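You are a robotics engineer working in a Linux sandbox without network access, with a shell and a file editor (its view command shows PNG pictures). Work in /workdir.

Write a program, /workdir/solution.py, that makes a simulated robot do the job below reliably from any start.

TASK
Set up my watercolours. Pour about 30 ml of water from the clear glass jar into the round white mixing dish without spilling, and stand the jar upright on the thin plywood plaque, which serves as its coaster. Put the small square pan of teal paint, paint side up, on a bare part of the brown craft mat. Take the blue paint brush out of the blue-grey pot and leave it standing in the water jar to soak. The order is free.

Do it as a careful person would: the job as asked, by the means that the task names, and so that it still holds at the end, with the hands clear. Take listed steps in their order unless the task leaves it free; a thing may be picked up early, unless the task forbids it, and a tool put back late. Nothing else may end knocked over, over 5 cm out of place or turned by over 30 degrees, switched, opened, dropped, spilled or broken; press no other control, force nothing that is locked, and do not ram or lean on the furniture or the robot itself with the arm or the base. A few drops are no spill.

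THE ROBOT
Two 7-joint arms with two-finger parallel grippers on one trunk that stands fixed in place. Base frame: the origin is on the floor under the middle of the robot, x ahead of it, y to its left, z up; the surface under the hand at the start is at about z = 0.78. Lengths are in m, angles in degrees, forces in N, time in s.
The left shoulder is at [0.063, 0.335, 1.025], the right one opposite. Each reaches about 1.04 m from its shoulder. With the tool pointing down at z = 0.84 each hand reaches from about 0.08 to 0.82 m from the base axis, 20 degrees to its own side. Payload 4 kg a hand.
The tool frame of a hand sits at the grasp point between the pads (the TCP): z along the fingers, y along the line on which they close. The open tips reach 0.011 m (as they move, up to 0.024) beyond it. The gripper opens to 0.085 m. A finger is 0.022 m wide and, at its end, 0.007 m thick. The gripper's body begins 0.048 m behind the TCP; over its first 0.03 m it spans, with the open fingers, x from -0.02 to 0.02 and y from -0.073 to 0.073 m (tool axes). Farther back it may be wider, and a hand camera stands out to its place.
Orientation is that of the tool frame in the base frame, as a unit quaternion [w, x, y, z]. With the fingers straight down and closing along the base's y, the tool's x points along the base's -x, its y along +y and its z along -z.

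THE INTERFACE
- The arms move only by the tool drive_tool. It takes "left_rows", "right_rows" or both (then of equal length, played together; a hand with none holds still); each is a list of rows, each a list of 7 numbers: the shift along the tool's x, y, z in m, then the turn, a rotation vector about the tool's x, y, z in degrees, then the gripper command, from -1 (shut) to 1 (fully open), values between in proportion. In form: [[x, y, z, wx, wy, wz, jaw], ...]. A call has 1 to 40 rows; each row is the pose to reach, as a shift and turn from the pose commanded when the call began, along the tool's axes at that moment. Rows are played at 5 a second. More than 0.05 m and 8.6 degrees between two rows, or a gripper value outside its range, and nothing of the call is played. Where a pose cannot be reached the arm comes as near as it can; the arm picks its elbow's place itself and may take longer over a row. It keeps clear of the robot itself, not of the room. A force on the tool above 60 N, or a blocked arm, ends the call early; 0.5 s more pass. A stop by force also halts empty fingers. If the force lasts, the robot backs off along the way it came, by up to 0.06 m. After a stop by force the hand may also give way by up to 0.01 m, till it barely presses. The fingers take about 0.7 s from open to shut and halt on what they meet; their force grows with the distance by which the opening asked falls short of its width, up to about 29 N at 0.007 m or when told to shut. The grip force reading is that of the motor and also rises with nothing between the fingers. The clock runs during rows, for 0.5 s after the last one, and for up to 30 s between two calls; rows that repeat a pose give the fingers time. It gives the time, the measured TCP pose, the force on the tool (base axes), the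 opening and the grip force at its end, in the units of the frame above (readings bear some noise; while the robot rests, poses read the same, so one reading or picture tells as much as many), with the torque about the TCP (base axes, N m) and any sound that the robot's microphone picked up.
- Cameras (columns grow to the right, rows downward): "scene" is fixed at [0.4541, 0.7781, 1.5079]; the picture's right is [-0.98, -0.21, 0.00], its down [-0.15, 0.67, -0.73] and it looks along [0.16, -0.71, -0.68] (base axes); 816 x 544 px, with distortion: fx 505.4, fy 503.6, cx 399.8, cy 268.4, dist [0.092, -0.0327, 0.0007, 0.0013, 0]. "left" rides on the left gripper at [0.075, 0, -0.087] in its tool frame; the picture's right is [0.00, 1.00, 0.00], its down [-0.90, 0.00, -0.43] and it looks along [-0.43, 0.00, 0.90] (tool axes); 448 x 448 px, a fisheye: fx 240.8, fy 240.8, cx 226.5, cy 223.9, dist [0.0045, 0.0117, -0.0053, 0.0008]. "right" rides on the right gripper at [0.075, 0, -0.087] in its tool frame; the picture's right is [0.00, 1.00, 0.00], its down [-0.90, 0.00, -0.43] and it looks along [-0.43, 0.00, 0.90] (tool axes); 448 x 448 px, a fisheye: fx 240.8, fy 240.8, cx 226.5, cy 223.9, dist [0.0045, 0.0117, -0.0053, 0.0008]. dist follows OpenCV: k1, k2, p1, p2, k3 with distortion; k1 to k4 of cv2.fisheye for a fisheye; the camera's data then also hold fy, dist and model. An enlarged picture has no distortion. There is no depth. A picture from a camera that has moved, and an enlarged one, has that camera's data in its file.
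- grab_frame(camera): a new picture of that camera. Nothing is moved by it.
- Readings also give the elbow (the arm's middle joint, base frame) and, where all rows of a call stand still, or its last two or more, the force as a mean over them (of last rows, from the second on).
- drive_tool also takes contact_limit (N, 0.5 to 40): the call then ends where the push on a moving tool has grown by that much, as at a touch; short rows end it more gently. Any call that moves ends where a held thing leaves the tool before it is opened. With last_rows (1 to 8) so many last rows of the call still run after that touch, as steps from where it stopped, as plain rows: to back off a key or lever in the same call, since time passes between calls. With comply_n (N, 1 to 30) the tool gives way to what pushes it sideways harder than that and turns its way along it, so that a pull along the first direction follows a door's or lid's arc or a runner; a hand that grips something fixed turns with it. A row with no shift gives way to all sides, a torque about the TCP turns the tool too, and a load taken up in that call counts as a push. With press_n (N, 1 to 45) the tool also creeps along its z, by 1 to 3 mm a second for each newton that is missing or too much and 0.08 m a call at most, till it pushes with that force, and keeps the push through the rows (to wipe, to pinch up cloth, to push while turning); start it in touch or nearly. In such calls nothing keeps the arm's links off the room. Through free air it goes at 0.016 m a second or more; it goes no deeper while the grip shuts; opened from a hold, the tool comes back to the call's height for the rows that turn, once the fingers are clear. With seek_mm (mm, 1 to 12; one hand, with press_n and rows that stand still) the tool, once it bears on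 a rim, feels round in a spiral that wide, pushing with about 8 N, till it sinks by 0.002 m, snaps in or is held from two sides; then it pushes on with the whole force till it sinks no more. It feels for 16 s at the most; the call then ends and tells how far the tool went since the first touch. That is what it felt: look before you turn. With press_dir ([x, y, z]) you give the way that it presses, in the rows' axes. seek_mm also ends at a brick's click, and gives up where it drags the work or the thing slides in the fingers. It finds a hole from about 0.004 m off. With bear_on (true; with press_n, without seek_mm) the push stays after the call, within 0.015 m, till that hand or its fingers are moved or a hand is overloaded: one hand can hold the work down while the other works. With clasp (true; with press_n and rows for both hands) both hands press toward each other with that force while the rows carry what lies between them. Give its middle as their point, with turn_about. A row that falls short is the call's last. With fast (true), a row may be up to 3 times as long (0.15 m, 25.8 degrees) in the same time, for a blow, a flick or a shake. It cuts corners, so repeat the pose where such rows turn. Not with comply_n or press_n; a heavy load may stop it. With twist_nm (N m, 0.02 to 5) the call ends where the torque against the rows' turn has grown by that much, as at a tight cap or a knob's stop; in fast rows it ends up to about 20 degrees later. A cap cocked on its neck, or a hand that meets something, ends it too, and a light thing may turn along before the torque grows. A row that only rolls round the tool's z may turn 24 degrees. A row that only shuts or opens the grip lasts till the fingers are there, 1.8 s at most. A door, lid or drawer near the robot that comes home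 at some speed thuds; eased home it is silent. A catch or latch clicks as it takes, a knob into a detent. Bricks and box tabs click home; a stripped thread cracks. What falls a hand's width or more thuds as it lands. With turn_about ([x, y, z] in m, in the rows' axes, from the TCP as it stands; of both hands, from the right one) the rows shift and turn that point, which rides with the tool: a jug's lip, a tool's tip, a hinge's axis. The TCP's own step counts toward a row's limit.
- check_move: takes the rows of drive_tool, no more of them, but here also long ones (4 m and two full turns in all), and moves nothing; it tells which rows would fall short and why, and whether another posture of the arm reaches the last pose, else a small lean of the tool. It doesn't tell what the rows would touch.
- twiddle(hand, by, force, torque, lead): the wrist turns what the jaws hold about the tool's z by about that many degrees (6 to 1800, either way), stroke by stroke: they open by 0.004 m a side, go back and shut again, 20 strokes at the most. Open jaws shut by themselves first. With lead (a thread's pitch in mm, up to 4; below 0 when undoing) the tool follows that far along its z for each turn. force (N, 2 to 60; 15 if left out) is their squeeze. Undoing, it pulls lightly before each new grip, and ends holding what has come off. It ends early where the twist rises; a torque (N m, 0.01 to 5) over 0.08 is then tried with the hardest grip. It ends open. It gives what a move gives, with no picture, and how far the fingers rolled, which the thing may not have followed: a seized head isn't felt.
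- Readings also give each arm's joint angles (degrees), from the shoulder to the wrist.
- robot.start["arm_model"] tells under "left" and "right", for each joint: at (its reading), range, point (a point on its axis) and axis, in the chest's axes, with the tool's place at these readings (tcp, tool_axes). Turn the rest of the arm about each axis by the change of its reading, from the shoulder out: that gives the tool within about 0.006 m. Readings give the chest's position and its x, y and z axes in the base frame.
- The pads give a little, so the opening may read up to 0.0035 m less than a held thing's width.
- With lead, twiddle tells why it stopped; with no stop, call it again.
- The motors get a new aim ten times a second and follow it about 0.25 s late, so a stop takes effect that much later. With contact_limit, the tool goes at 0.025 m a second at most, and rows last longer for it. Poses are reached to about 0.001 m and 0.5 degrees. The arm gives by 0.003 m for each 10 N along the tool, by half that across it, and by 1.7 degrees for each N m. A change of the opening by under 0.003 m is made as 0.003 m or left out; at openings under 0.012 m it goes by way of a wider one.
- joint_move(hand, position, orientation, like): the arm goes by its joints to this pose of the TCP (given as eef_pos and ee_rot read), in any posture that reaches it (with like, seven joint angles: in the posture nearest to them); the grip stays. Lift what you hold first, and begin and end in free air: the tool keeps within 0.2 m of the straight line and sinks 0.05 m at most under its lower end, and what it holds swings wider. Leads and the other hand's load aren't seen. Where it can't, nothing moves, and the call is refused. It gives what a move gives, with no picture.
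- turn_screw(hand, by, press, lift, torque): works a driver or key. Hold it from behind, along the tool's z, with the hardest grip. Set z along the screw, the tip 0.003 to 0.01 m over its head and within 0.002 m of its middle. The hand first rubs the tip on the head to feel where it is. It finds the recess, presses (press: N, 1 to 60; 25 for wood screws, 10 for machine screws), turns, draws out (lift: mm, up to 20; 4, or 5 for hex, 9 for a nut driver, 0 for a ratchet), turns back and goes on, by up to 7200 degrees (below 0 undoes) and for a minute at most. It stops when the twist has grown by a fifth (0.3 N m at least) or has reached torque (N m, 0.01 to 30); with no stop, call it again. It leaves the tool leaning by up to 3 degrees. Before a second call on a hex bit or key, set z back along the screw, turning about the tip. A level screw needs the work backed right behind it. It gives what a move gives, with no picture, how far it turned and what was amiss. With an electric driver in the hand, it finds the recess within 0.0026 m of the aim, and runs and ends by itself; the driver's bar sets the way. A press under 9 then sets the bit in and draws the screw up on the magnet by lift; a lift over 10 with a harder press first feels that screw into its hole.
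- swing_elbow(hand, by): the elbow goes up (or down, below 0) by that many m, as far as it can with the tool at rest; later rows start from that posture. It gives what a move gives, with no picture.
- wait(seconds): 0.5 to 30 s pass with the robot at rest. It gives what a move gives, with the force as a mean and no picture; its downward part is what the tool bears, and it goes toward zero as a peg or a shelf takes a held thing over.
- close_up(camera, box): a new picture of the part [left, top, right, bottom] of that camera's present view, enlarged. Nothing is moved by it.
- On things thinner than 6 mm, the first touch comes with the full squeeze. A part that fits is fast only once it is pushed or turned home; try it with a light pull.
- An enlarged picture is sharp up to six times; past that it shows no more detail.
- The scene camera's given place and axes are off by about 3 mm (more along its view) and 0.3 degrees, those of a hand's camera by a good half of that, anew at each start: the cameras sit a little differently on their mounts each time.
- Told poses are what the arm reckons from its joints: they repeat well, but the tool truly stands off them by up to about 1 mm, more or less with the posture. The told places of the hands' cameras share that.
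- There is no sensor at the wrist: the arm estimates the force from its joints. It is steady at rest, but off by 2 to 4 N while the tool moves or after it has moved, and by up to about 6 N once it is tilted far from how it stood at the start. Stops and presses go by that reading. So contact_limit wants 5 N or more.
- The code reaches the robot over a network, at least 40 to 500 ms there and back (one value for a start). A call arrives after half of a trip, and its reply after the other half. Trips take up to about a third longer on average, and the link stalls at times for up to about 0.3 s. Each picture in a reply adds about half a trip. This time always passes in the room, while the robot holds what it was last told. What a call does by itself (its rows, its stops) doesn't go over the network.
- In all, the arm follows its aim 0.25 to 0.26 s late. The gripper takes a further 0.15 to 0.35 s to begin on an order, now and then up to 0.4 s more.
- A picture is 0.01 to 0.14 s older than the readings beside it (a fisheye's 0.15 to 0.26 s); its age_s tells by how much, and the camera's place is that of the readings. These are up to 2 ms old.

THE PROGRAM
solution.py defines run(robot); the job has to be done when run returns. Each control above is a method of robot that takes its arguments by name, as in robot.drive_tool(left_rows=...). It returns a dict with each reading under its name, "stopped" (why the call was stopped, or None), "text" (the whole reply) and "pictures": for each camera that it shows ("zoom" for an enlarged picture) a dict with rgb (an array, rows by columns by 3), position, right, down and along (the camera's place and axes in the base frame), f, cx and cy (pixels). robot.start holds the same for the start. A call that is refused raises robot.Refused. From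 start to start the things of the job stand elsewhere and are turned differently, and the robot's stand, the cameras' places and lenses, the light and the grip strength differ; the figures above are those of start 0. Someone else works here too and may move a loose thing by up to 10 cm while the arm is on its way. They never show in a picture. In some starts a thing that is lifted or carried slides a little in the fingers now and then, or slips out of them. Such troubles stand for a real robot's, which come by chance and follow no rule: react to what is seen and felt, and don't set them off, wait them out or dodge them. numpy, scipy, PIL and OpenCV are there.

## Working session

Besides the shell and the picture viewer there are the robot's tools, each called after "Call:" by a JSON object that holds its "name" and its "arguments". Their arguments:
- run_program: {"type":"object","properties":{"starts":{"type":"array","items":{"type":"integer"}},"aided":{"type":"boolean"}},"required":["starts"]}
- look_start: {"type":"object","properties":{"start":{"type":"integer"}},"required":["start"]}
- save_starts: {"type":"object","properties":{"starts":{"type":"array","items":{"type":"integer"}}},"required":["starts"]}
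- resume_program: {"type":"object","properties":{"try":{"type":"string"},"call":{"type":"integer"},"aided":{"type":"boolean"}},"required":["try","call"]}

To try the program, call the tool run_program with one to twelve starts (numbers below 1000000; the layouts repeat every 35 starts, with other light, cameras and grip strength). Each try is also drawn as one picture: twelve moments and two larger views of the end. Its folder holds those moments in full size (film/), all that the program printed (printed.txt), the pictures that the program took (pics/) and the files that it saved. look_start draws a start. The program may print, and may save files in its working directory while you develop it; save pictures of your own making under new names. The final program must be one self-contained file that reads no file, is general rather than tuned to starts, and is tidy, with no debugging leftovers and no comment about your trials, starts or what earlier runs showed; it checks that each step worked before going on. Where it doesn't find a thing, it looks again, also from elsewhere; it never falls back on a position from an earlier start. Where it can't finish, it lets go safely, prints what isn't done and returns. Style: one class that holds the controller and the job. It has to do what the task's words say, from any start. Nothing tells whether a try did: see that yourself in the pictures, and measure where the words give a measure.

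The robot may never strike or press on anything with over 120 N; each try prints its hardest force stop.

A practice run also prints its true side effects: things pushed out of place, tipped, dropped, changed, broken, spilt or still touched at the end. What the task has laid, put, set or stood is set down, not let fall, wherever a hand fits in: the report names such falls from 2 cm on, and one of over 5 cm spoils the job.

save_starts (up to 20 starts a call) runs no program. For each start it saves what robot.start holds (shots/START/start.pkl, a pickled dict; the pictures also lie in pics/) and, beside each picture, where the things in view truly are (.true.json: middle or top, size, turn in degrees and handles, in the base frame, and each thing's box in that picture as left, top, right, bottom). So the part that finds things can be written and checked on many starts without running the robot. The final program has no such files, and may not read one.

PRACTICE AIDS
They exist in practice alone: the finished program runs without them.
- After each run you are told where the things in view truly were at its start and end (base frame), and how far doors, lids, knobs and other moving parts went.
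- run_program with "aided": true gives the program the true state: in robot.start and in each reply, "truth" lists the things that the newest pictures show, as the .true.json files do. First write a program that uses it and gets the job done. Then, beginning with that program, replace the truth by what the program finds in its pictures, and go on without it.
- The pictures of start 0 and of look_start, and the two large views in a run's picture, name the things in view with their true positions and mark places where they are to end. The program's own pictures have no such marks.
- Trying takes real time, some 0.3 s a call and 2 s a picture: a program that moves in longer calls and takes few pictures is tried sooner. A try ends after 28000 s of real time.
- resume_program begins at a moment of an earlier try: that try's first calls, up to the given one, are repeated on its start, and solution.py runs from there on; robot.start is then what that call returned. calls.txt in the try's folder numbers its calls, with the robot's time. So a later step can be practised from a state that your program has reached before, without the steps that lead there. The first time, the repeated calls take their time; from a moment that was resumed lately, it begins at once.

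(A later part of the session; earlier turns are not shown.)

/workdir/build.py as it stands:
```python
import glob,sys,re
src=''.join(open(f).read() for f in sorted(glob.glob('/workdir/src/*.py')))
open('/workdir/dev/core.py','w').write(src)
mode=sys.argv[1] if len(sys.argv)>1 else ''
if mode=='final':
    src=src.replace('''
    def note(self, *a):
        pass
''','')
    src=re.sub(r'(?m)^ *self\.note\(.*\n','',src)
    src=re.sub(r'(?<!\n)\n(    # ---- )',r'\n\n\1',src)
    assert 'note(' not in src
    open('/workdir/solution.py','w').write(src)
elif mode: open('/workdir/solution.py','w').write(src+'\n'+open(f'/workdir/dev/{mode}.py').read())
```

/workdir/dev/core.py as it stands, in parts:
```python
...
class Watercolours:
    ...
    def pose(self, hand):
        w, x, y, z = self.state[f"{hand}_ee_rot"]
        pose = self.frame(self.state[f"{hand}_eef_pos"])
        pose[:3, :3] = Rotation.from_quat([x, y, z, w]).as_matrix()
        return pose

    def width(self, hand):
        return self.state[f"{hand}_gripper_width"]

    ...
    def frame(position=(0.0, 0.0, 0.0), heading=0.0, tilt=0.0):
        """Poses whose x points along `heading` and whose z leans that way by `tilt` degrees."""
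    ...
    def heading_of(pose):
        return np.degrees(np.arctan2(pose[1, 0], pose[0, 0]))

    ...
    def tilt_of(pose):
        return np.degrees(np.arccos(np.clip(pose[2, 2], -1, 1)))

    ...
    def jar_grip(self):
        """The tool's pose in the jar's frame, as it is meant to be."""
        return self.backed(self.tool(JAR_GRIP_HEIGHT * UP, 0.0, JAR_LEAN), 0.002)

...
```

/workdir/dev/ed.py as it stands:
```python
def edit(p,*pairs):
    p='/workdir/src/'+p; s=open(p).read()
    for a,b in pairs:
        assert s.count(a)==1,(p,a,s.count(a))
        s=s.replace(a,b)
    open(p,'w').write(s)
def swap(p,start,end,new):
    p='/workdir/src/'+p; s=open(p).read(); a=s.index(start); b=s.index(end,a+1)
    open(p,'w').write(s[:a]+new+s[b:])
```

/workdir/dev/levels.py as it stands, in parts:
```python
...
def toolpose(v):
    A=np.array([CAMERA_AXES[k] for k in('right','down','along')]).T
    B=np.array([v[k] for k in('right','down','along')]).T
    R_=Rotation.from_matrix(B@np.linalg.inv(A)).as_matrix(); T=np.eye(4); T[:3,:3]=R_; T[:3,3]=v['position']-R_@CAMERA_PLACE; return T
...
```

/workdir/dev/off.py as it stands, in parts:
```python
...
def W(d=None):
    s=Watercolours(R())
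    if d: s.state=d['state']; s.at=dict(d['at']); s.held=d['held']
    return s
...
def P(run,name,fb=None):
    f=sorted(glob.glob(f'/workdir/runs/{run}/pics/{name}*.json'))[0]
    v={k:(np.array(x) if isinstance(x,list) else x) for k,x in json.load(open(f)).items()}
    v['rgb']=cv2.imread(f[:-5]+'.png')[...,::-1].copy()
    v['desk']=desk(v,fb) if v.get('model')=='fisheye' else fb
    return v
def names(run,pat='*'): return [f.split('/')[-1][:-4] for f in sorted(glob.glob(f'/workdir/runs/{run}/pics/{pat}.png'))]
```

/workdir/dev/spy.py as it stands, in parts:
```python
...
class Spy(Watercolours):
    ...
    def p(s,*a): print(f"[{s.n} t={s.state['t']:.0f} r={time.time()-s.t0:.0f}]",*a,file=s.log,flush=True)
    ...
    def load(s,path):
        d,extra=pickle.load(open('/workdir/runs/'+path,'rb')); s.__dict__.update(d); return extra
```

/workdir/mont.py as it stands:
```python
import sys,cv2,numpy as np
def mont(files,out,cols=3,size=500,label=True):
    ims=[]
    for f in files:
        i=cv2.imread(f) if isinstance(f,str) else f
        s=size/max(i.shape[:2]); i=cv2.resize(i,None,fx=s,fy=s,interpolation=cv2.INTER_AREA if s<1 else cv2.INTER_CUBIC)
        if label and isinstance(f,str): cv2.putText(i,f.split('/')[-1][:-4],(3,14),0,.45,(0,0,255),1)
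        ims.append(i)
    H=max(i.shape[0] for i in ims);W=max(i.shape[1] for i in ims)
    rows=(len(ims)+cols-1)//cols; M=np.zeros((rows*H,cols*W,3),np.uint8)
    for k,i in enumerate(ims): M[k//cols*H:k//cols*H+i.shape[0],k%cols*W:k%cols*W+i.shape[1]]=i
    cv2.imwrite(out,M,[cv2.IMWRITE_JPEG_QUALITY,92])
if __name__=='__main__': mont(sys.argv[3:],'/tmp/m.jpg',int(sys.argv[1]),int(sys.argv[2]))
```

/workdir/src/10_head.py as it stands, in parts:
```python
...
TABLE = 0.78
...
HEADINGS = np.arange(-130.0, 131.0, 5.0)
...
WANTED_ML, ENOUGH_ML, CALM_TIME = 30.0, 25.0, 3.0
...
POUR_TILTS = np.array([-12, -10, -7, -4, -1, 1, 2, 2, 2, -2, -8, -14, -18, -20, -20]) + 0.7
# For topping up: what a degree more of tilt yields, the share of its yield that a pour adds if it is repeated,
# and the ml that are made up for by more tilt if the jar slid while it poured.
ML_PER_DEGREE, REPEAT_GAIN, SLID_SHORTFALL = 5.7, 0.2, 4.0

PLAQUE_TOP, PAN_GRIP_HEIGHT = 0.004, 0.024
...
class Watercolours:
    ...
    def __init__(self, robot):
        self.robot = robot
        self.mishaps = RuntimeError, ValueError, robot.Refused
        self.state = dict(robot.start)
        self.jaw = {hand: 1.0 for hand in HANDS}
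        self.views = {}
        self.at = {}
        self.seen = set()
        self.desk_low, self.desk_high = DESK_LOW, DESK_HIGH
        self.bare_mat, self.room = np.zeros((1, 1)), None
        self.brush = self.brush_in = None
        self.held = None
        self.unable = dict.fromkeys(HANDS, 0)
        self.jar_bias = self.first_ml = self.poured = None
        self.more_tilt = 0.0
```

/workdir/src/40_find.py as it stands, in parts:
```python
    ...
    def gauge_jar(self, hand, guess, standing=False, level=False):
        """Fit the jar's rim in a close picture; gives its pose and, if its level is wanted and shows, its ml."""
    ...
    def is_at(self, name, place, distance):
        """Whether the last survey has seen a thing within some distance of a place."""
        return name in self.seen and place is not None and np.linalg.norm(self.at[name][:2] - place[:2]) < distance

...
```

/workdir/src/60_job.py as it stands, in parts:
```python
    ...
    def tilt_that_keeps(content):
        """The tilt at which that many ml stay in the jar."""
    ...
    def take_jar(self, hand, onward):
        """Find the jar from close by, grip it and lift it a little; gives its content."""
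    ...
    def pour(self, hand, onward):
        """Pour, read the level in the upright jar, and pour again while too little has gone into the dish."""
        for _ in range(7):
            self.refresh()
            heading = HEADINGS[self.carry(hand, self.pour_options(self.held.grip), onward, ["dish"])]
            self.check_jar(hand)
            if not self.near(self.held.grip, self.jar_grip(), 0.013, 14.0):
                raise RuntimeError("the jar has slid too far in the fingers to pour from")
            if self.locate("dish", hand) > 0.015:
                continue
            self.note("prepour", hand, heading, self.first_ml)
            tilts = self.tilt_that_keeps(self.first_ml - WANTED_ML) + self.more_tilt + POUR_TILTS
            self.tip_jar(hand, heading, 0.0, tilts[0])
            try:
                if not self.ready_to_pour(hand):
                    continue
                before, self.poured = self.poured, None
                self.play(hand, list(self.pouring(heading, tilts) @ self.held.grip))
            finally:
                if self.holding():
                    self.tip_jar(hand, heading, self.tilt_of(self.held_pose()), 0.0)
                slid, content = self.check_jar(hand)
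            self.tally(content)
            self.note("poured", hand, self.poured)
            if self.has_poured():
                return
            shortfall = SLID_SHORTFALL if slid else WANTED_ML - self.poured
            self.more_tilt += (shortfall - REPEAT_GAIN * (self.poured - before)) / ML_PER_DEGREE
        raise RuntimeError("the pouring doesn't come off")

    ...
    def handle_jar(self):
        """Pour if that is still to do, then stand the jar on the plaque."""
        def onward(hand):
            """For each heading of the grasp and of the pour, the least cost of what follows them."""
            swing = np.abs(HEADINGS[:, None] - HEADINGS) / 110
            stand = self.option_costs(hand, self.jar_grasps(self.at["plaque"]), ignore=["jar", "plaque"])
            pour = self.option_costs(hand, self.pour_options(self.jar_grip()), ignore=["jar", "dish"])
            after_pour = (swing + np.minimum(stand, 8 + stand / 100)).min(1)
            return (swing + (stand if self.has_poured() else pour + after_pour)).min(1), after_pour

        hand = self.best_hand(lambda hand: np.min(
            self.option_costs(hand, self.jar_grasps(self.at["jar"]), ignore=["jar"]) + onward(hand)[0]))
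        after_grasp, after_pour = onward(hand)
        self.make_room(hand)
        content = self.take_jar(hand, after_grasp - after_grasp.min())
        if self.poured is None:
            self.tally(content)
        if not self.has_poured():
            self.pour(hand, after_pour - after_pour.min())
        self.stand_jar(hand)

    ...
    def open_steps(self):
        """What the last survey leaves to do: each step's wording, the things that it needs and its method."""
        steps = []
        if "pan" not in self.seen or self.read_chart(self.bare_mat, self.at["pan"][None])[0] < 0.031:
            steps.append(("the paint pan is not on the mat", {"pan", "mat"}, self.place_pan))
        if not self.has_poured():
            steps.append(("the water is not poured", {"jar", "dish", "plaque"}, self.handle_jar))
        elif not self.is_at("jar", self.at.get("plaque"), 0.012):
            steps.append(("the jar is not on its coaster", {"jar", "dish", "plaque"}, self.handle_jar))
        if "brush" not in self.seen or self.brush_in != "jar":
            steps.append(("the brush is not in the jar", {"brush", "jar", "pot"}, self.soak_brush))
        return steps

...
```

```bash
cd /workdir && (./py dev/levels.py $(cd runs; ls -d 028_* 029_start102*) > /tmp/l1.txt 2>&1 & ./py dev/levels.py $(cd runs; ls -d 029_start103* 031_*) > /tmp/l2.txt 2>&1; wait); cat /tmp/l1.txt /tmp/l2.txt | tr '\n' ' ' | sed 's/ 0\(28\|29\|31\)_start/\n/g; s/   */ | /g; s/tilt/t/g; s/rel/r/g; s/dz/z/g; s/the jar doesn.t show clearly/?/g' | cut -c1-330
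```

```text
028_start1015 | 50:139.8 t0.6 r-0.4 z69 | 58:136.5 t0.5 r-0.7 z85 | 90:139.4 t0.6 r-0.7 z69 | 98:138.9 t0.7 r-0.8 z69 | 106:112.0 t0.6 r-0.7 z69 | 114:114.3 t3.8 r-3.9 z74 | 123:114.5 t3.7 r-3.8 z74
1016 | 49:139.7 t0.0 r-0.2 z70 | 67:137.8 t0.1 r-0.2 z70 | 75:110.3 t0.2 r0.1 z70 | 90:110.6 t0.6 r0.8 z70
1017 | 57:139.7 t0.5 r-0.2 z71 | 65:136.4 t0.6 r-0.6 z88 | 97:137.0 t0.7 r-0.9 z72 | 105:137.0 t1.4 r-0.7 z72 | 135:137.5 t0.6 r-0.9 z71 | 143:136.3 t1.2 r-0.9 z71 | 151:110.6 t0.5 r-0.6 z71 | 166:110.1 t0.7 r-0.8 z71
1018 | 49:139.6 t0.6 r-0.2 z69 | 57:136.3 t0.8 r-0.8 z69 | 65:110.2 t0.6 r-0.2 z69 | 73:112.3 t5.2 r-4.8 z77 | 82:113.2 t5.2 r-4.8 z76
1019 | 49:138.5 t1.0 r-1.0 z69 | 57:137.3 t1.0 r-0.7 z69 | 65:108.8 t0.7 r-0.4 z69 | 80:108.8 t0.7 r-0.6 z69
1020 | 55:139.9 t0.4 r-0.7 z70 | 63:134.1 t0.8 r-1.0 z92 | 92:137.8 t0.5 r-0.0 z71 | 100:133.7 t1.0 r-1.0 z70 | 108:110.4 t0.2 r-0.3 z70 | 115:112.5 t4.4 r-4.3 z76 | 124:112.4 t4.2 r-4.1 z76
1021 | 49:137.6 t0.7 r-0.9 z69 | 57:134.2 t1.4 r-1.4 z69 | 65:106.1 t0.3 r-0.5 z69 | 79:?
1022 | 50:139.4 t0.2 r0.1 z67 | 58:138.6 t0.4 r-0.0 z67 | 66:109.5 t0.5 r0.2 z67 | 81:110.5 t0.2 r0.0 z67
1023 | 50:138.8 t0.6 r-0.6 z70 | 58:138.1 t1.3 r-1.2 z70 | 66:110.5 t1.2 r-0.9 z69 | 73:112.5 t1.4 r-1.1 z76 | 82:110.6 t1.6 r-1.3 z76
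1024 | 50:140.0 t0.3 r-0.2 z71 | 58:? | 87:139.5 t0.6 r-0.6 z71 | 95:136.9 t0.6 r-0.6 z71 | 103:119.4 t2.0 r-2.0 z71 | 109:118.9 t2.1 r-2.1 z71 | 117:105.0 t0.7 r-1.9 z71 | 132:105.5 t0.4 r-1.6 z71
1025 | 49:140.2 t0.5 r-0.6 z71 | 57:137.7 t0.7 r-0.5 z71 | 65:110.8 t0.2 r-0.1 z71 | 80:109.0 t0.2 r-0.1 z71
1026 | 50:140.1 t0.6 r-0.6 z70 | 58:139.1 t0.6 r-0.5 z70 | 66:111.6 t0.7 r-0.9 z70 | 81:111.0 t1.4 r-1.7 z70
1027 | 55:139.3 t0.7 r-0.7 z67 | 63:138.4 t0.9 r-0.9 z67 | 71:110.7 t0.6 r-0.5 z67 | 85:109.2 t0.7 r-0.9 z67
1028 | 51:139.5 t0.5 r-0.6 z70 | 59:136.9 t1.3 r-1.0 z70 | 67:112.1 t0.9 r-0.5 z70 | 81:112.0 t1.3 r-0.4 z70
1029 | 73:140.4 t0.7 r-0.7 z70 | 81:136.5 t1.1 r-1.1 z93 | 110:139.3 t0.7 r-0.5 z71 | 118:138.7 t0.9 r-0.6 z71 | 148:138.9 t0.8 r-0.9 z70 | 156:138.6 t1.2 r-0.9 z71 | 186:139.3 t0.7 r-0.6 z70 | 194:138.5 t0.1 r-0.4 z70 | 202:108.4 t0.3 r-0.1 z70 | 217:108.1 t0.3 r-0.1 z70
1030 | 59:140.6 t0.6 r-0.7 z71 | 67:138.9 t0.4 r-0.2 z71 | 75:115.1 t1.4 r-1.4 z71 | 90:115.8 t1.4 r-1.2 z72
1031 | 50:139.4 t0.4 r-0.5 z68 | 58:137.1 t0.7 r-0.7 z69 | 66:110.5 t0.2 r-0.3 z68 | 80:111.1 t0.4 r-0.4 z68
1032 | 49:140.1 t0.7 r-0.6 z70 | 57:139.6 t0.6 r-0.5 z70 | 65:110.4 t0.5 r-0.4 z70 | 80:110.6 t0.8 r-0.8 z70
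1033 | 50:139.5 t0.5 r-0.8 z70 | 58:138.6 t1.1 r-0.9 z70 | 66:111.1 t0.4 r-0.5 z70 | 81:110.7 t0.9 r-1.0 z70
1034 | 50:140.1 t0.4 r-0.5 z70 | 58:140.3 t0.5 r-1.0 z75 | 66:111.5 t0.4 r-0.9 z75 | 81:113.1 t3.5 r-4.1 z78
1035 | 51:138.1 t0.6 r-0.6 z68 | 63:134.5 t0.8 r-0.8 z68 | 71:110.1 t2.5 r-2.3 z69 | 86:112.0 t0.3 r-0.0 z70
1036 | 50:139.8 t0.2 r-0.2 z70 | 58:136.5 t0.3 r-0.5 z70 | 66:110.5 t0.1 r0.0 z70 | 80:111.6 t0.1 r-0.1 z69
1037 | 58:140.0 t0.5 r-0.4 z69 | 66:139.8 t0.1 r-0.1 z69 | 73:136.7 t2.4 r-2.7 z73 | 80:136.6 t0.9 r-2.8 z73 | 88:106.4 t0.3 r-2.2 z73 | 95:108.1 t1.6 r-4.0 z79 | 104:107.9 t1.8 r-4.1 z79
1038 | 49:139.2 t0.3 r-0.5 z72 | 57:137.4 t0.6 r-0.6 z72 | 65:109.8 t0.1 r-0.1 z72 | 80:108.4 t0.4 r-0.5 z72
1039 | 49:138.1 t0.7 r-0.6 z71 | 57:137.0 t1.1 r-1.0 z71 | 65:110.0 t0.4 r-0.5 z71 | 80:108.3 t0.9 r-1.1 z70
1040 | 59:139.9 t0.5 r-0.6 z66 | 67:137.5 t1.0 r-1.3 z84 | 102:139.1 t0.8 r-0.7 z71 | 110:138.2 t4.7 r-4.3 z76 | 117:? | 151:139.5 t0.9 r-0.6 z72 | 159:135.9 t1.1 r-1.3 z72 | 167:109.5 t0.7 r-0.6 z72 | 174:? | 183:?
1041 | 66:138.6 t0.6 r-0.7 z69 | 74:138.2 t0.5 r-0.5 z69 | 82:125.0 t4.3 r-4.5 z70 | 88:124.5 t0.8 r-4.6 z70 | 96:119.8 t4.0 r-7.7 z70 | 102:118.0 t0.8 r-7.9 z70 | 110:117.3 t3.5 r-11.0 z72 | 117:116.8 t1.1 r-11.0 z72 | 125:102.0 t5.3 r-15.5 z73 | 140:101.4 t0.6 r-10.7 z73
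1042 | 49:139.5 t0.3 r-0.0 z72 | 57:138.3 t0.3 r-0.1 z72 | 65:107.7 t0.4 r0.3 z72 | 80:106.8 t0.0 r0.0 z72
1043 | 49:140.0 t0.4 r-0.5 z69 | 57:140.0 t0.3 r-0.4 z69 | 65:110.0 t0.4 r-0.3 z69 | 79:110.2 t0.3 r-0.4 z69
1044 | 50:139.9 t0.9 r-0.8 z69 | 58:139.6 t1.6 r-1.1 z69 | 66:112.5 t0.8 r-0.7 z69 | 80:112.5 t0.7 r-0.8 z69
1045 | 50:140.0 t0.4 r-0.5 z69 | 58:138.1 t0.5 r-0.2 z70 | 66:108.3 t0.2 r-0.2 z70 | 80:110.8 t0.1 r-0.1 z69
1046 | 51:139.7 t0.4 r-0.3 z68 | 59:136.0 t1.3 r-1.1 z68 | 67:110.5 t0.2 r-0.3 z68 | 74:112.0 t2.4 r-2.8 z71 | 83:111.1 t2.2 r-2.6 z71
1047 | 49:139.7 t0.5 r-0.4 z68 | 58:138.3 t2.2 r-2.3 z70 | 66:109.2 t0.2 r-1.9 z70 | 74:109.1 t2.2 r-4.2 z73 | 83:109.6 t2.2 r-4.2 z73
1048 | 49:138.7 t0.8 r-0.5 z68 | 57:134.8 t1.2 r-1.4 z69 | 65:112.3 t0.6 r-0.5 z68 | 79:111.4 t1.2 r-1.3 z68
1049 | 81:138.5 t0.8 r-0.9 z71 | 89:137.8 t2.0 r-2.0 z72 | 97:109.7 t0.4 r-1.5 z72 | 111:109.0 t0.6 r-1.8 z72
1050 | 75:140.0 t0.3 r-0.2 z69 | 83:137.0 t1.2 r-1.2 z71 | 91:122.4 t2.9 r-3.8 z72 | 97:120.9 t1.0 r-3.9 z72 | 105:103.5 t0.3 r-3.9 z72 | 120:103.7 t0.4 r-3.5 z74 | 148:104.2 t0.3 r-0.4 z65 | 158:104.1 t0.7 r-0.4 z65 
```

```bash
cd /workdir && cat > /tmp/a.py <<'E'
exec(open('/workdir/dev/off.py').read())
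import re,os
for run in sorted(glob.glob('/workdir/runs/0[23][0-9]_*')):
    if not os.path.exists(run+'/log.txt'): continue
    L_=open(run+'/log.txt').read().splitlines()
    for i,l in enumerate(L_):
        if ' poured ' in l:
            n=int(re.match(r'\[(\d+)',l).group(1)); f=glob.glob(f'{run}/v{n:03d}_*.pkl')
            if not f: continue
            d=pickle.load(open(f[0],'rb')); h=l.split()[-2]
            print(os.path.basename(run),h,'force',d['state'][h+'_grasp_force'],'w',d['state'][h+'_gripper_width'],'poured',l.split()[-1],L_[i-1].split('ready')[-1])
E
./py /tmp/a.py | tail -60
```

```text
020_start72 left force 33.6 w 0.0736 poured 31.272  [-0.4  0.1 -0.7] [-0.1  0.7 -0. ]
020_start73 left force 22.3 w 0.0725 poured 29.055  [ 0.8  0.5 -0.2] [-0.2  0.2 -0. ]
020_start75 left force 21.9 w 0.0733 poured 31.378  [ 1.4 -0.4 -0.3] [-0.1 -0.6 -0. ]
020_start77 left force 21.6 w 0.0736 poured 30.522  [-0.1 -0.3  0.2] [-0.  0. -0.]
020_start78 left force 30.5 w 0.0728 poured 29.439  [ 0.6  0.4 -0.1] [0.2 0.7 0. ]
020_start79 left force 20.3 w 0.0736 poured 27.958  [-0.  -0.6 -0.3] [0.3 0.1 0. ]
020_start80 left force 41.5 w 0.074 poured 26.367  [-0.1  0.4 -0.4] [ 0.2 -0.   0. ]
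020_start81 left force 24.0 w 0.0736 poured 29.803  [ 0.6 -0.2 -0.5] [-0.1  0.3 -0. ]
024_start72 left force 33.4 w 0.0736 poured 29.797  [ 0.7 -0.1  0.3] [-0.2  0.1 -0. ]
024_start82 left force 27.0 w 0.0735 poured 31.413  [-0.5 -0.3  0.1] [ 0.  -0.1 -0. ]
024_start82 left force 26.4 w 0.0729 poured 19.843  [ 0.4  0.5 -1.1] [ 0.  -0.3 -0. ]
024_start82 left force 27.0 w 0.0729 poured 26.212  [ 0.1  0.7 -1.2] [ 0.1 -0.2 -0. ]
024_start83 left force 44.4 w 0.072 poured 28.391  [ 1.2 -0.2  0.5] [ 0.   0.3 -0. ]
024_start84 left force 36.2 w 0.0724 poured 28.945  [ 0.8 -0.3 -0.4] [-0. -0. -0.]
024_start85 left force 21.1 w 0.0727 poured 29.995  [-0.1  0.2  0.2] [-0.1  0.2  0. ]
024_start86 left force 35.4 w 0.0733 poured 26.738  [ 1.  -1.3  0.5] [-0.2  2.4 -0. ]
024_start87 left force 40.2 w 0.0728 poured 31.017  [ 0.4  0.4 -0.4] [-0.1  0.4 -0. ]
024_start87 right force 40.1 w 0.0739 poured 21.408  [ 0.6 -0.9 -0.1] [ 0.1 -0.4  0. ]
024_start87 right force 40.1 w 0.0739 poured 29.84  [ 0.2 -0.5 -0.2] [ 0.1 -0.4  0. ]
024_start88 left force 30.4 w 0.0721 poured 27.801  [-0.1  0.   0.1] [-0.1  0.1 -0. ]
024_start88 left force 31.4 w 0.0736 poured 3.684  [ 2.2 -0.1 -1.5] [-0.2  5.7  0. ]
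024_start88 left force 31.0 w 0.0736 poured 10.6  [-0.1  0.5 -0.4] [-0.2 -0.1 -0. ]
024_start88 left force 31.1 w 0.0736 poured 22.426  [-0.1 -0.1 -0.2] [-0.2 -0.1 -0. ]
024_start88 left force 30.9 w 0.0736 poured 28.316  [-0.5  0.2 -0.3] [-0.3 -0.2 -0. ]
024_start89 left force 44.0 w 0.0735 poured 29.582  [0.4 0.  0.1] [-0.3  0.2 -0. ]
024_start90 right force 35.6 w 0.0728 poured 32.051  [-0.2 -0.1 -0.6] [-0.   0.5  0. ]
024_start90 right force 32.6 w 0.0721 poured 6.807  [-2.3 -0.  -0.5] [ 0.1 -0.9 -0. ]
024_start90 right force 31.9 w 0.0721 poured 12.063  [-0.2  0.3 -0. ] [-0.2 -0.1 -0. ]
024_start91 left force 40.3 w 0.0725 poured 27.605  [ 0.7 -0.   0.3] [ 0.  -0.2 -0. ]
024_start92 left force 26.6 w 0.0729 poured 31.711  [ 0.7 -0.  -0.2] [-0.2  0.2 -0. ]
025_start100 left force 22.3 w 0.0732 poured 29.909  [-0.   0.2  0. ] [0.1 0.4 0. ]
025_start87 left force 40.5 w 0.0728 poured 29.849  [-0.1  0.1 -0.2] [-0.3 -0.1 -0. ]
025_start90 right force 34.0 w 0.0724 poured 31.545  [ 1.4  0.5 -0. ] [0. 1. 0.]
025_start93 left force 35.6 w 0.0735 poured 28.68  [-0.3 -0.3 -0.2] [-0.   0.1 -0. ]
025_start94 left force 27.9 w 0.0721 poured 28.741  [-2.1 -0.4 -2.7] [-0.  -3.7 -0. ]
025_start95 left force 36.4 w 0.0733 poured 29.662  [ 0.8  0.2 -0.1] [-0.1  0.7  0. ]
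025_start96 left force 32.1 w 0.072 poured 30.05  [-1.5 -0.7 -5.9] [ 0.5 -2.8  0. ]
025_start97 left force 17.4 w 0.072 poured 6.978  [-4.   0.1 -3.1] [-0.  -6.8 -0. ]
025_start97 left force 17.3 w 0.072 poured 43.677  [-0.4  0.1  0.4] [-0.  -0.1 -0. ]
025_start98 left force 25.5 w 0.0736 poured 31.174  [ 0.4 -0.5 -0.4] [-0.   0.9  0. ]
025_start99 left force 23.0 w 0.0737 poured 30.465  [ 0.1  0.1 -0.5] [-0.3  0.5 -0. ]
026_start101 left force 39.9 w 0.0724 poured 27.062  [ 0.4  0.7 -0.7] [-0.4  0.3 -0. ]
026_start102 left force 26.8 w 0.0725 poured 30.396  [-0.3  1.5 -0.6] [ 0.  0. -0.]
026_start103 left force 30.7 w 0.0725 poured 28.579  [0.2 0.9 0.3] [0.1 0.6 0. ]
026_start104 left force 31.7 w 0.0736 poured 28.622  [ 0.6 -0.1 -0.8] [0.1 0.5 0. ]
026_start90 right force 35.4 w 0.0728 poured 31.037  [ 0.2  0.1 -0.2] [0.1 0.4 0. ]
026_start93 left force 35.4 w 0.0735 poured 28.892  [ 0.1 -1.1 -0.7] [-0.1  0.1 -0. ]
026_start97 left force 19.5 w 0.0736 poured 28.483  [ 0.1  0.6 -0.8] [-0.1  0.3 -0. ]
026_start98 left force 24.2 w 0.0719 poured 23.884  [-2.9 -0.3 -1.4] [-0.3 -3.8 -0. ]
026_start98 left force 24.4 w 0.0719 poured 23.804  [-2.1  0.1 -0.9] [-0.1 -2.6 -0. ]
026_start98 left force 24.6 w 0.0719 poured 24.043  [-1.3 -0.2 -0.8] [ 0.1 -2.7 -0. ]
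027_start102 left force 26.2 w 0.0722 poured 30.88  [ 0.2  0.7 -1.3] [-0.2  0.2 -0. ]
030_start83 right force 43.7 w 0.0733 poured 32.342  [ 0.3 -1.6  0. ] [-0.3  0.6 -0. ]
030_start85 left force 21.6 w 0.072 poured 26.888  [0.3 0.1 0.1] [-0.  0. -0.]
030_start89 left force 44.0 w 0.0739 poured 29.677  [ 0.2 -0.   0.4] [0.  0.3 0. ]
030_start95 left force 36.3 w 0.0733 poured 31.808  [ 0.8 -0.2  0.5] [-0.2 -0.2 -0. ]
032_start1040 left force 22.5 w 0.0725 poured 27.095  [ 1.  -0.4  0.1] [0.1 0.1 0. ]
032_start1041 left force 31.0 w 0.0719 poured 28.26  [-0.9  0.8 -0.4] [ 0. -2. -0.]
032_start1050 left force 19.3 w 0.0733 poured 7.145  [-3.6  0.5 -0.9] [-0.8 -9.4  0. ]
032_start1050 left force 17.7 w 0.0725 poured 30.685  [-0.3 -0.7 -1.5] [0.9 0.1 0. ]
```

```bash
cd /workdir && cat > /tmp/a.py <<'E'
exec(open('/workdir/dev/off.py').read())
import re,os
rows=[]
for run in sorted(glob.glob('/workdir/runs/0[23][0-9]_*')):
    if not os.path.exists(run+'/log.txt'): continue
    L_=open(run+'/log.txt').read().splitlines()
    for i,l in enumerate(L_):
        if ' poured ' in l:
            n=int(re.match(r'\[(\d+)',l).group(1)); f=glob.glob(f'{run}/v{n:03d}_*.pkl')
            if not f: continue
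            d=pickle.load(open(f[0],'rb')); h=l.split()[-2]; s=W(d)
            T=d['truth']['water jar']; 
            if not rows: print(T)
            y=s.pose(h)[:3,1]; hd=np.degrees(np.arctan2(y[1],y[0]))
            key=[k for k in T if 'turn' in k or 'yaw' in k][0]
            rot=float(L_[i-1].split('[')[-1].strip(' ]').split()[1])
            rows.append((hd-T[key],d['state'][h+'_gripper_width']*1000,d['state'][h+'_grasp_force'],rot))
rows=np.array(rows)
for n in (8,10,12,14,16,18,20,24):
    z=np.exp(1j*np.radians(rows[:,0])*n); w=rows[:,1]-rows[:,1].mean()
    print(n,round(abs((z*w).mean())/w.std(),2),round(np.degrees(np.angle((z*w).mean()))/n,1))
best=max((8,10,12,14,16,18,20,24),key=lambda n:abs((np.exp(1j*np.radians(rows[:,0])*n)*w).mean()))
rows[:,0]%=360/best
print(' | '.join('%.0f w%.1f f%.0f r%.1f'%tuple(r) for r in rows[rows[:,0].argsort()]))
E
./py /tmp/a.py; cat dev/res.py
```

```text
{'name': 'water jar', 'centre': [0.498, 0.163, 0.847], 'size': [0.074, 0.074, 0.095], 'yaw': -147.0, 'tilt': 0, 'foot_top_z': [0.799, 0.895]}
8 0.1 10.3
10 0.15 -5.9
12 0.31 6.8
14 0.66 0.3
16 0.19 -2.3
18 0.23 1.8
20 0.13 -2.3
24 0.09 6.3
0 w73.9 f40 r-0.4 | 1 w73.9 f40 r-0.4 | 3 w73.6 f34 r0.7 | 3 w73.7 f23 r0.5 | 3 w73.6 f20 r0.1 | 4 w73.5 f44 r0.2 | 4 w73.6 f26 r0.9 | 4 w73.6 f32 r0.5 | 5 w73.6 f31 r-0.1 | 5 w73.6 f31 r-0.1 | 5 w73.6 f31 r5.7 | 5 w73.6 f31 r-0.2 | 7 w73.3 f35 r2.4 | 7 w73.3 f36 r-0.2 | 7 w73.3 f36 r0.7 | 9 w73.3 f19 r-9.4 | 9 w72.8 f36 r0.5 | 9 w72.8 f35 r0.4 | 9 w72.9 f26 r-0.3 | 9 w72.9 f27 r-0.2 | 10 w72.8 f30 r0.7 | 10 w72.5 f22 r0.2 | 11 w72.4 f34 r1.0 | 11 w72.5 f18 r0.1 | 11 w72.4 f40 r0.3 | 12 w72.5 f40 r-0.2 | 12 w72.5 f31 r0.6 | 12 w72.4 f36 r-0.0 | 12 w72.5 f27 r0.0 | 12 w72.2 f26 r0.2 | 12 w72.5 f22 r0.1 | 12 w71.9 f24 r-3.8 | 13 w72.1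 f30 r0.1 | 13 w72.0 f22 r0.0 | 13 w72.0 f32 r-2.8 | 13 w72.1 f28 r-3.7 | 13 w71.9 f24 r-2.6 | 13 w72.0 f44 r0.3 | 13 w71.9 f25 r-2.7 | 13 w72.0 f17 r-0.1 | 13 w72.0 f17 r-6.8 | 14 w71.9 f31 r-2.0 | 14 w72.1 f33 r-0.9 | 14 w72.1 f32 r-0.1 | 17 w72.7 f21 r0.2 | 17 w72.8 f40 r-0.1 | 17 w72.9 f27 r0.2 | 17 w72.8 f40 r0.4 | 18 w73.3 f22 r-0.6 | 18 w73.2 f22 r0.4 | 19 w73.3 f44 r0.6 | 20 w73.6 f20 r0.3 | 21 w73.5 f27 r-0.1 | 21 w73.6 f24 r0.3 | 22 w73.5 f36 r0.1 | 22 w73.6 f22 r0.0 | 22 w73.5 f35 r0.1 | 24 w73.6 f33 r0.1 | 25 w74.0 f42 r-0.0 | 25 w73.9 f44 r0.3
exec(open('/workdir/dev/spy.py').read())
class Dev(Spy):
    def note(s,kind,*a):
        super().note(kind,*a)
        if kind=='step' or kind=='prepour': s.save(a=a)
def run(robot):
    s=Dev(robot); s.load(open('/workdir/dev/res.txt').read().strip()); s.run(); s.p('end',s.poured,[w for w,_,_ in s.open_steps()])
```

```bash
cd /workdir && sed -n 100,126p runs/031_start1040/calls.txt | tr '\n' '|'; echo; ls runs/031_start1040/pics/*.png | sed 's/.*\///' | tr '\n' ' ' | cut -c1-1400; cat > /tmp/a.py <<'E'
exec(open('/workdir/dev/off.py').read())
run='031_start1040'
calls=[l.split() for l in open(f'/workdir/runs/{run}/calls.txt')]
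ns=[n for n in names(run) if not n.startswith('000')]
pics=[c for c in calls if c[3] in('grab_frame','close_up')]
print(' '.join(f'/workdir/runs/{run}/pics/{n}.png' for c,n in zip(pics,ns) if 109<=int(c[0])<=124))
E
python3 mont.py 4 330 $(./py /tmp/a.py)
```

```text
100 206.8 s drive_tool|101 210.7 s wait|102 210.9 s close_up|103 213.4 s drive_tool|104 213.7 s grab_frame|105 214.1 s grab_frame|106 215.4 s check_move|107 217.0 s drive_tool|108 221.4 s drive_tool|109 225.2 s wait|110 225.4 s close_up|111 226.1 s grab_frame|112 231.7 s drive_tool|113 232.0 s close_up|114 232.5 s grab_frame|115 237.9 s drive_tool|116 241.7 s wait|117 242.0 s close_up|118 242.5 s grab_frame|119 243.0 s grab_frame|120 243.4 s grab_frame|121 244.8 s check_move|122 247.2 s drive_tool|123 248.8 s drive_tool|124 250.5 s drive_tool|125 252.1 s drive_tool|126 253.8 s drive_tool|
000_left.png 000_right.png 000_scene.png 007_left.png 008_right.png 009_zoom.png 011_zoom.png 012_zoom.png 013_zoom.png 019_left.png 021_left.png 025_left.png 028_left.png 031_left.png 036_left.png 037_right.png 051_left.png 052_right.png 053_zoom.png 054_zoom.png 055_zoom.png 056_zoom.png 062_left.png 063_zoom.png 065_zoom.png 068_zoom.png 070_zoom.png 075_zoom.png 078_left.png 079_right.png 085_zoom.png 086_left.png 087_left.png 088_right.png 103_left.png 104_right.png 105_zoom.png 106_zoom.png 107_zoom.png 108_zoom.png 114_right.png 115_zoom.png 117_zoom.png 119_zoom.png 121_zoom.png 126_zoom.png 129_left.png 130_right.png 136_zoom.png 137_right.png 139_zoom.png 140_right.png 144_zoom.png 145_right.png 146_left.png 147_right.png 160_left.png 161_right.png 162_zoom.png 163_zoom.png 164_zoom.png 165_zoom.png 170_right.png 171_zoom.png 173_zoom.png 175_zoom.png 178_zoom.png 182_zoom.png 184_left.png 185_right.png 191_zoom.png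 192_right.png 194_zoom.png 195_right.png 200_zoom.png 201_left.png 202_right.png 205_zoom.png 207_zoom.png 210_zoom.png 212_zoom.png 214_left.png 215_right.png 217_zoom.png 226_left.png 227_right.png 228_zoom.png 229_zoom.png 230_zoom.png 231_zoom.png 236_left.png 237_right.png 238_zoom.png 239_zoom.png 245_zoom.png 246_zoom.png 250_zoom.png 251_zoom.png 252_left.png 253_right.png 262_left.png 263_right.png 264_zoom.png 265_zoom.png 266_zoom.png 267_zoom.p
```

View /tmp/m.jpg

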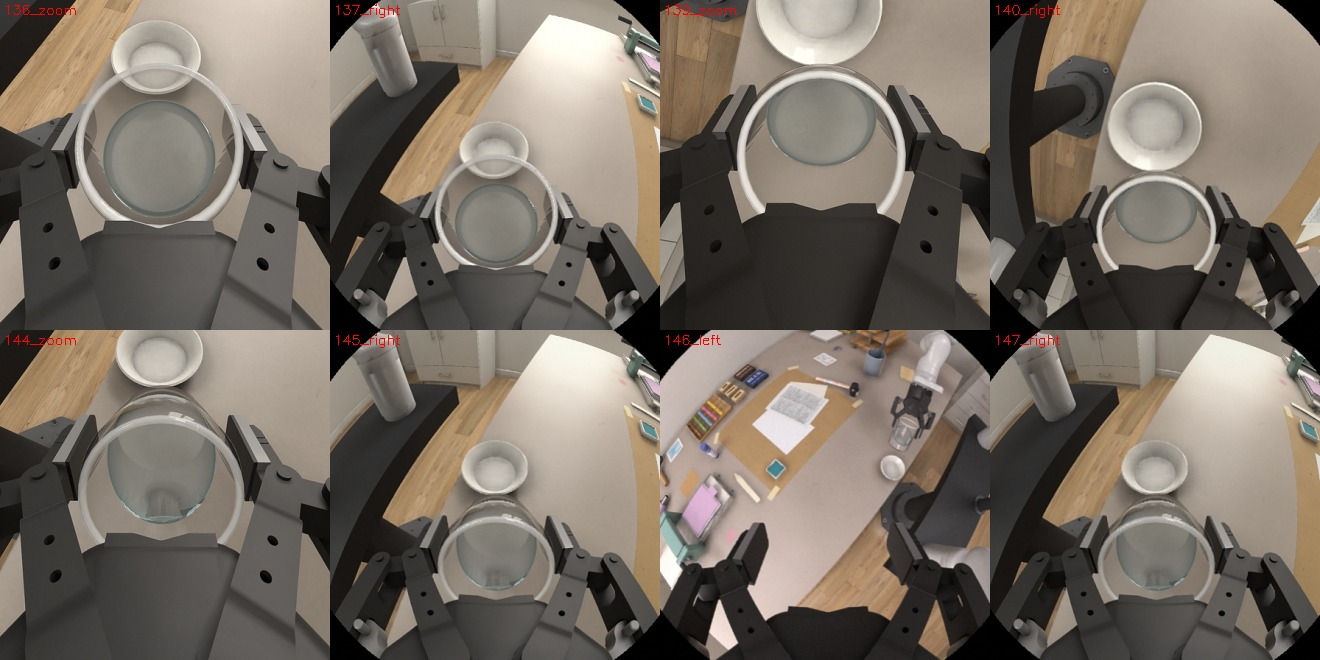

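```bash
cd /workdir && cat > /tmp/a.py <<'E'
exec(open('/workdir/dev/levels.py').read().split('def study')[0])
run='031_start1040'
ims=[]
for zn,fn in (('136_zoom','137_right'),('139_zoom','140_right'),('144_zoom','145_right')):
    z=P(run,zn); v=P(run,fn,np.array([5,5,5.])); T=toolpose(v); z['desk']=v['desk']
    s=W(); s.zoom=lambda *a:z
    s.note=lambda k,*a: print('    share',a[3],'val',a[4]) if k=='gauge' else None
    for pitch in (-4,-15,-25,-35):
        grip=s.jar_grip(); grip[2,3]=.076
        c=s.frame((0,0,.076)); g=T@np.linalg.inv(grip)@c@s.frame(tilt=pitch)@np.linalg.inv(c)
        try:
            j,_=s.gauge_jar('x',g); gr=np.linalg.inv(j)@T; rel=np.linalg.inv(s.jar_grip())@gr
            print(zn,pitch,'tilt',round(s.tilt_of(j),1),Rotation.from_matrix(rel[:3,:3]).as_rotvec(degrees=True).round(1),(gr[:3,3]*1000).round(),'foot z',round(j[2,3]-TABLE,3))
        except RuntimeError as e: print(zn,pitch,e)
E
./py /tmp/a.py
```

```text
    share [0.8298] val [ 0.001  -0.0036 -0.0005 -0.0007  0.0052  0.    ]
136_zoom -4 tilt 4.0 [ 0.  -3.7  0. ] [ 2. -0. 76.] foot z 0.014
    share [0.8148] val [ 0.0008 -0.0031 -0.0009  0.0013 -0.0978  0.    ]
136_zoom -15 tilt 20.9 [ -0.1 -20.6  -0.1] [-0. -0. 76.] foot z 0.019
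    share [0.8148] val [ 0.     -0.0009  0.0003  0.0023  0.008   0.    ]
136_zoom -25 tilt 24.9 [ -0.1 -24.5  -0.1] [-1. -0. 76.] foot z 0.021
    share [0.8244] val [-0.0008  0.0014  0.0021  0.0033  0.1461  0.    ]
136_zoom -35 tilt 27.0 [ -0.2 -26.6  -0.1] [-1. -0. 76.] foot z 0.023
139_zoom -4 the jar doesn't show clearly
    share [0.7606] val [ 0.0041 -0.0123  0.0072  0.0003 -0.172   0.    ]
139_zoom -15 tilt 33.0 [ -0.  -24.9  -0. ] [10. -0. 78.] foot z 0.032
    share [0.5549] val [ 0.0041 -0.0125 -0.0019 -0.0019 -0.3247  0.    ]
139_zoom -25 tilt 14.3 [  0.1 -43.6   0.1] [ 5. -0. 83.] foot z 0.013
    share [0.5554] val [ 0.003  -0.0094 -0.003   0.     -0.1629  0.    ]
139_zoom -35 tilt 13.5 [ -0.  -44.3  -0. ] [ 5. -0. 83.] foot z 0.013
144_zoom -4 the jar doesn't show clearly
144_zoom -15 the jar doesn't show clearly
    share [0.7396] val [ 0.0046 -0.0141 -0.0092 -0.0094 -0.1957  0.    ]
144_zoom -25 tilt 32.7 [  0.4 -36.2   0.4] [12. -0. 77.] foot z 0.024
    share [0.4769] val [ 0.0016 -0.0067 -0.014   0.0085 -0.2646  0.    ]
144_zoom -35 tilt 46.7 [ -0.4 -50.2  -0.3] [ 9. -1. 83.] foot z 0.032
```

```bash
cd /workdir && cat > /tmp/e.py <<'E'
import sys; sys.path.insert(0,'/workdir/dev')
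from ed import edit
edit('10_head.py',("""# For topping up: what a degree more of tilt yields, the share of its yield that a pour adds if it is repeated,
# and the ml that are made up for by more tilt if the jar slid while it poured.
ML_PER_DEGREE, REPEAT_GAIN, SLID_SHORTFALL = 5.7, 0.2, 4.0
""","""# For topping up: what a degree more of tilt yields, and how much more the dish ends with for each ml that it holds.
ML_PER_DEGREE, HEAD_START = 5.7, 0.3
"""),("""        self.more_tilt = 0.0
""","""        self.poor_grips = np.zeros(len(HEADINGS))
"""))
edit('60_job.py',("""        \"\"\"Pour, read the level in the upright jar, and pour again while too little has gone into the dish.\"\"\"
        for _ in range(7):
""","""        \"\"\"Pour, read the level in the upright jar, and pour again while too little has gone into the dish.

        A grip that gives way in the pour is given up, and the next one is taken from another side.\"\"\"
        shortfall = 0.0
        for _ in range(7):
"""),("""            tilts = self.tilt_that_keeps(self.first_ml - WANTED_ML) + self.more_tilt + POUR_TILTS
""","""            more_tilt = (shortfall - HEAD_START * self.poured) / ML_PER_DEGREE
            tilts = self.tilt_that_keeps(self.first_ml - WANTED_ML) + more_tilt + POUR_TILTS
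"""),("""                before, self.poured = self.poured, None
""","""                self.poured = None
"""),("""            shortfall = SLID_SHORTFALL if slid else WANTED_ML - self.poured
            self.more_tilt += (shortfall - REPEAT_GAIN * (self.poured - before)) / ML_PER_DEGREE
""","""            if slid:
                self.poor_grips = np.abs(HEADINGS - heading) < 8
                raise RuntimeError("the jar has slid in the fingers while it poured")
            shortfall += WANTED_ML - self.poured
"""),("""        content = self.take_jar(hand, after_grasp - after_grasp.min())
""","""        content = self.take_jar(hand, after_grasp - after_grasp.min() + 3 * self.poor_grips)
"""),("""self.is_at("jar", self.at.get("plaque"), 0.012)""","""self.is_at("jar", self.at.get("plaque"), 0.016)"""))
E
python3 /tmp/e.py && python3 build.py full && grep -n "def pour(" -A36 src/60_job.py
```

```text
242:    def pour(self, hand, onward):
243-        """Pour, read the level in the upright jar, and pour again while too little has gone into the dish.
244-
245-        A grip that gives way in the pour is given up, and the next one is taken from another side."""
246-        shortfall = 0.0
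247-        for _ in range(7):
248-            self.refresh()
249-            heading = HEADINGS[self.carry(hand, self.pour_options(self.held.grip), onward, ["dish"])]
250-            self.check_jar(hand)
251-            if not self.near(self.held.grip, self.jar_grip(), 0.013, 14.0):
252-                raise RuntimeError("the jar has slid too far in the fingers to pour from")
253-            if self.locate("dish", hand) > 0.015:
254-                continue
255-            self.note("prepour", hand, heading, self.first_ml)
256-            more_tilt = (shortfall - HEAD_START * self.poured) / ML_PER_DEGREE
257-            tilts = self.tilt_that_keeps(self.first_ml - WANTED_ML) + more_tilt + POUR_TILTS
258-            self.tip_jar(hand, heading, 0.0, tilts[0])
259-            try:
260-                if not self.ready_to_pour(hand):
261-                    continue
262-                self.poured = None
263-                self.play(hand, list(self.pouring(heading, tilts) @ self.held.grip))
264-            finally:
265-                if self.holding():
266-                    self.tip_jar(hand, heading, self.tilt_of(self.held_pose()), 0.0)
267-                slid, content = self.check_jar(hand)
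268-            self.tally(content)
269-            self.note("poured", hand, self.poured)
270-            if self.has_poured():
271-                return
272-            if slid:
273-                self.poor_grips = np.abs(HEADINGS - heading) < 8
274-                raise RuntimeError("the jar has slid in the fingers while it poured")
275-            shortfall += WANTED_ML - self.poured
276-        raise RuntimeError("the pouring doesn't come off")
277-
278-    def stand_options(self):
```

```bash
cd /workdir && cat > dev/flat.py <<'E'
exec(open('/workdir/dev/spy.py').read())
class Dev(Spy):
    first=True
    def handle_jar(s):
        if s.first:
            s.first=False; ph=(HEADINGS-90-s.T['water jar']['yaw'])%(360/14)
            s.poor_grips=np.clip(np.abs(ph-13)-1.5,0,3)
        super().handle_jar()
    def take(s,hand,name,grasp,pose):
        super().take(hand,name,grasp,pose); s.p('TOOK',name,hand,round(s.heading_of(grasp)),s.width(hand),s.state[hand+'_grasp_force'])
    def open_steps(s): return [x for x in super().open_steps() if x[2]==s.handle_jar]
def run(robot):
    s=Dev(robot); s.run(); s.p('end',s.poured,[w for w,_,_ in s.open_steps()])
E
python3 build.py flat
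```

```text
(no output)
```

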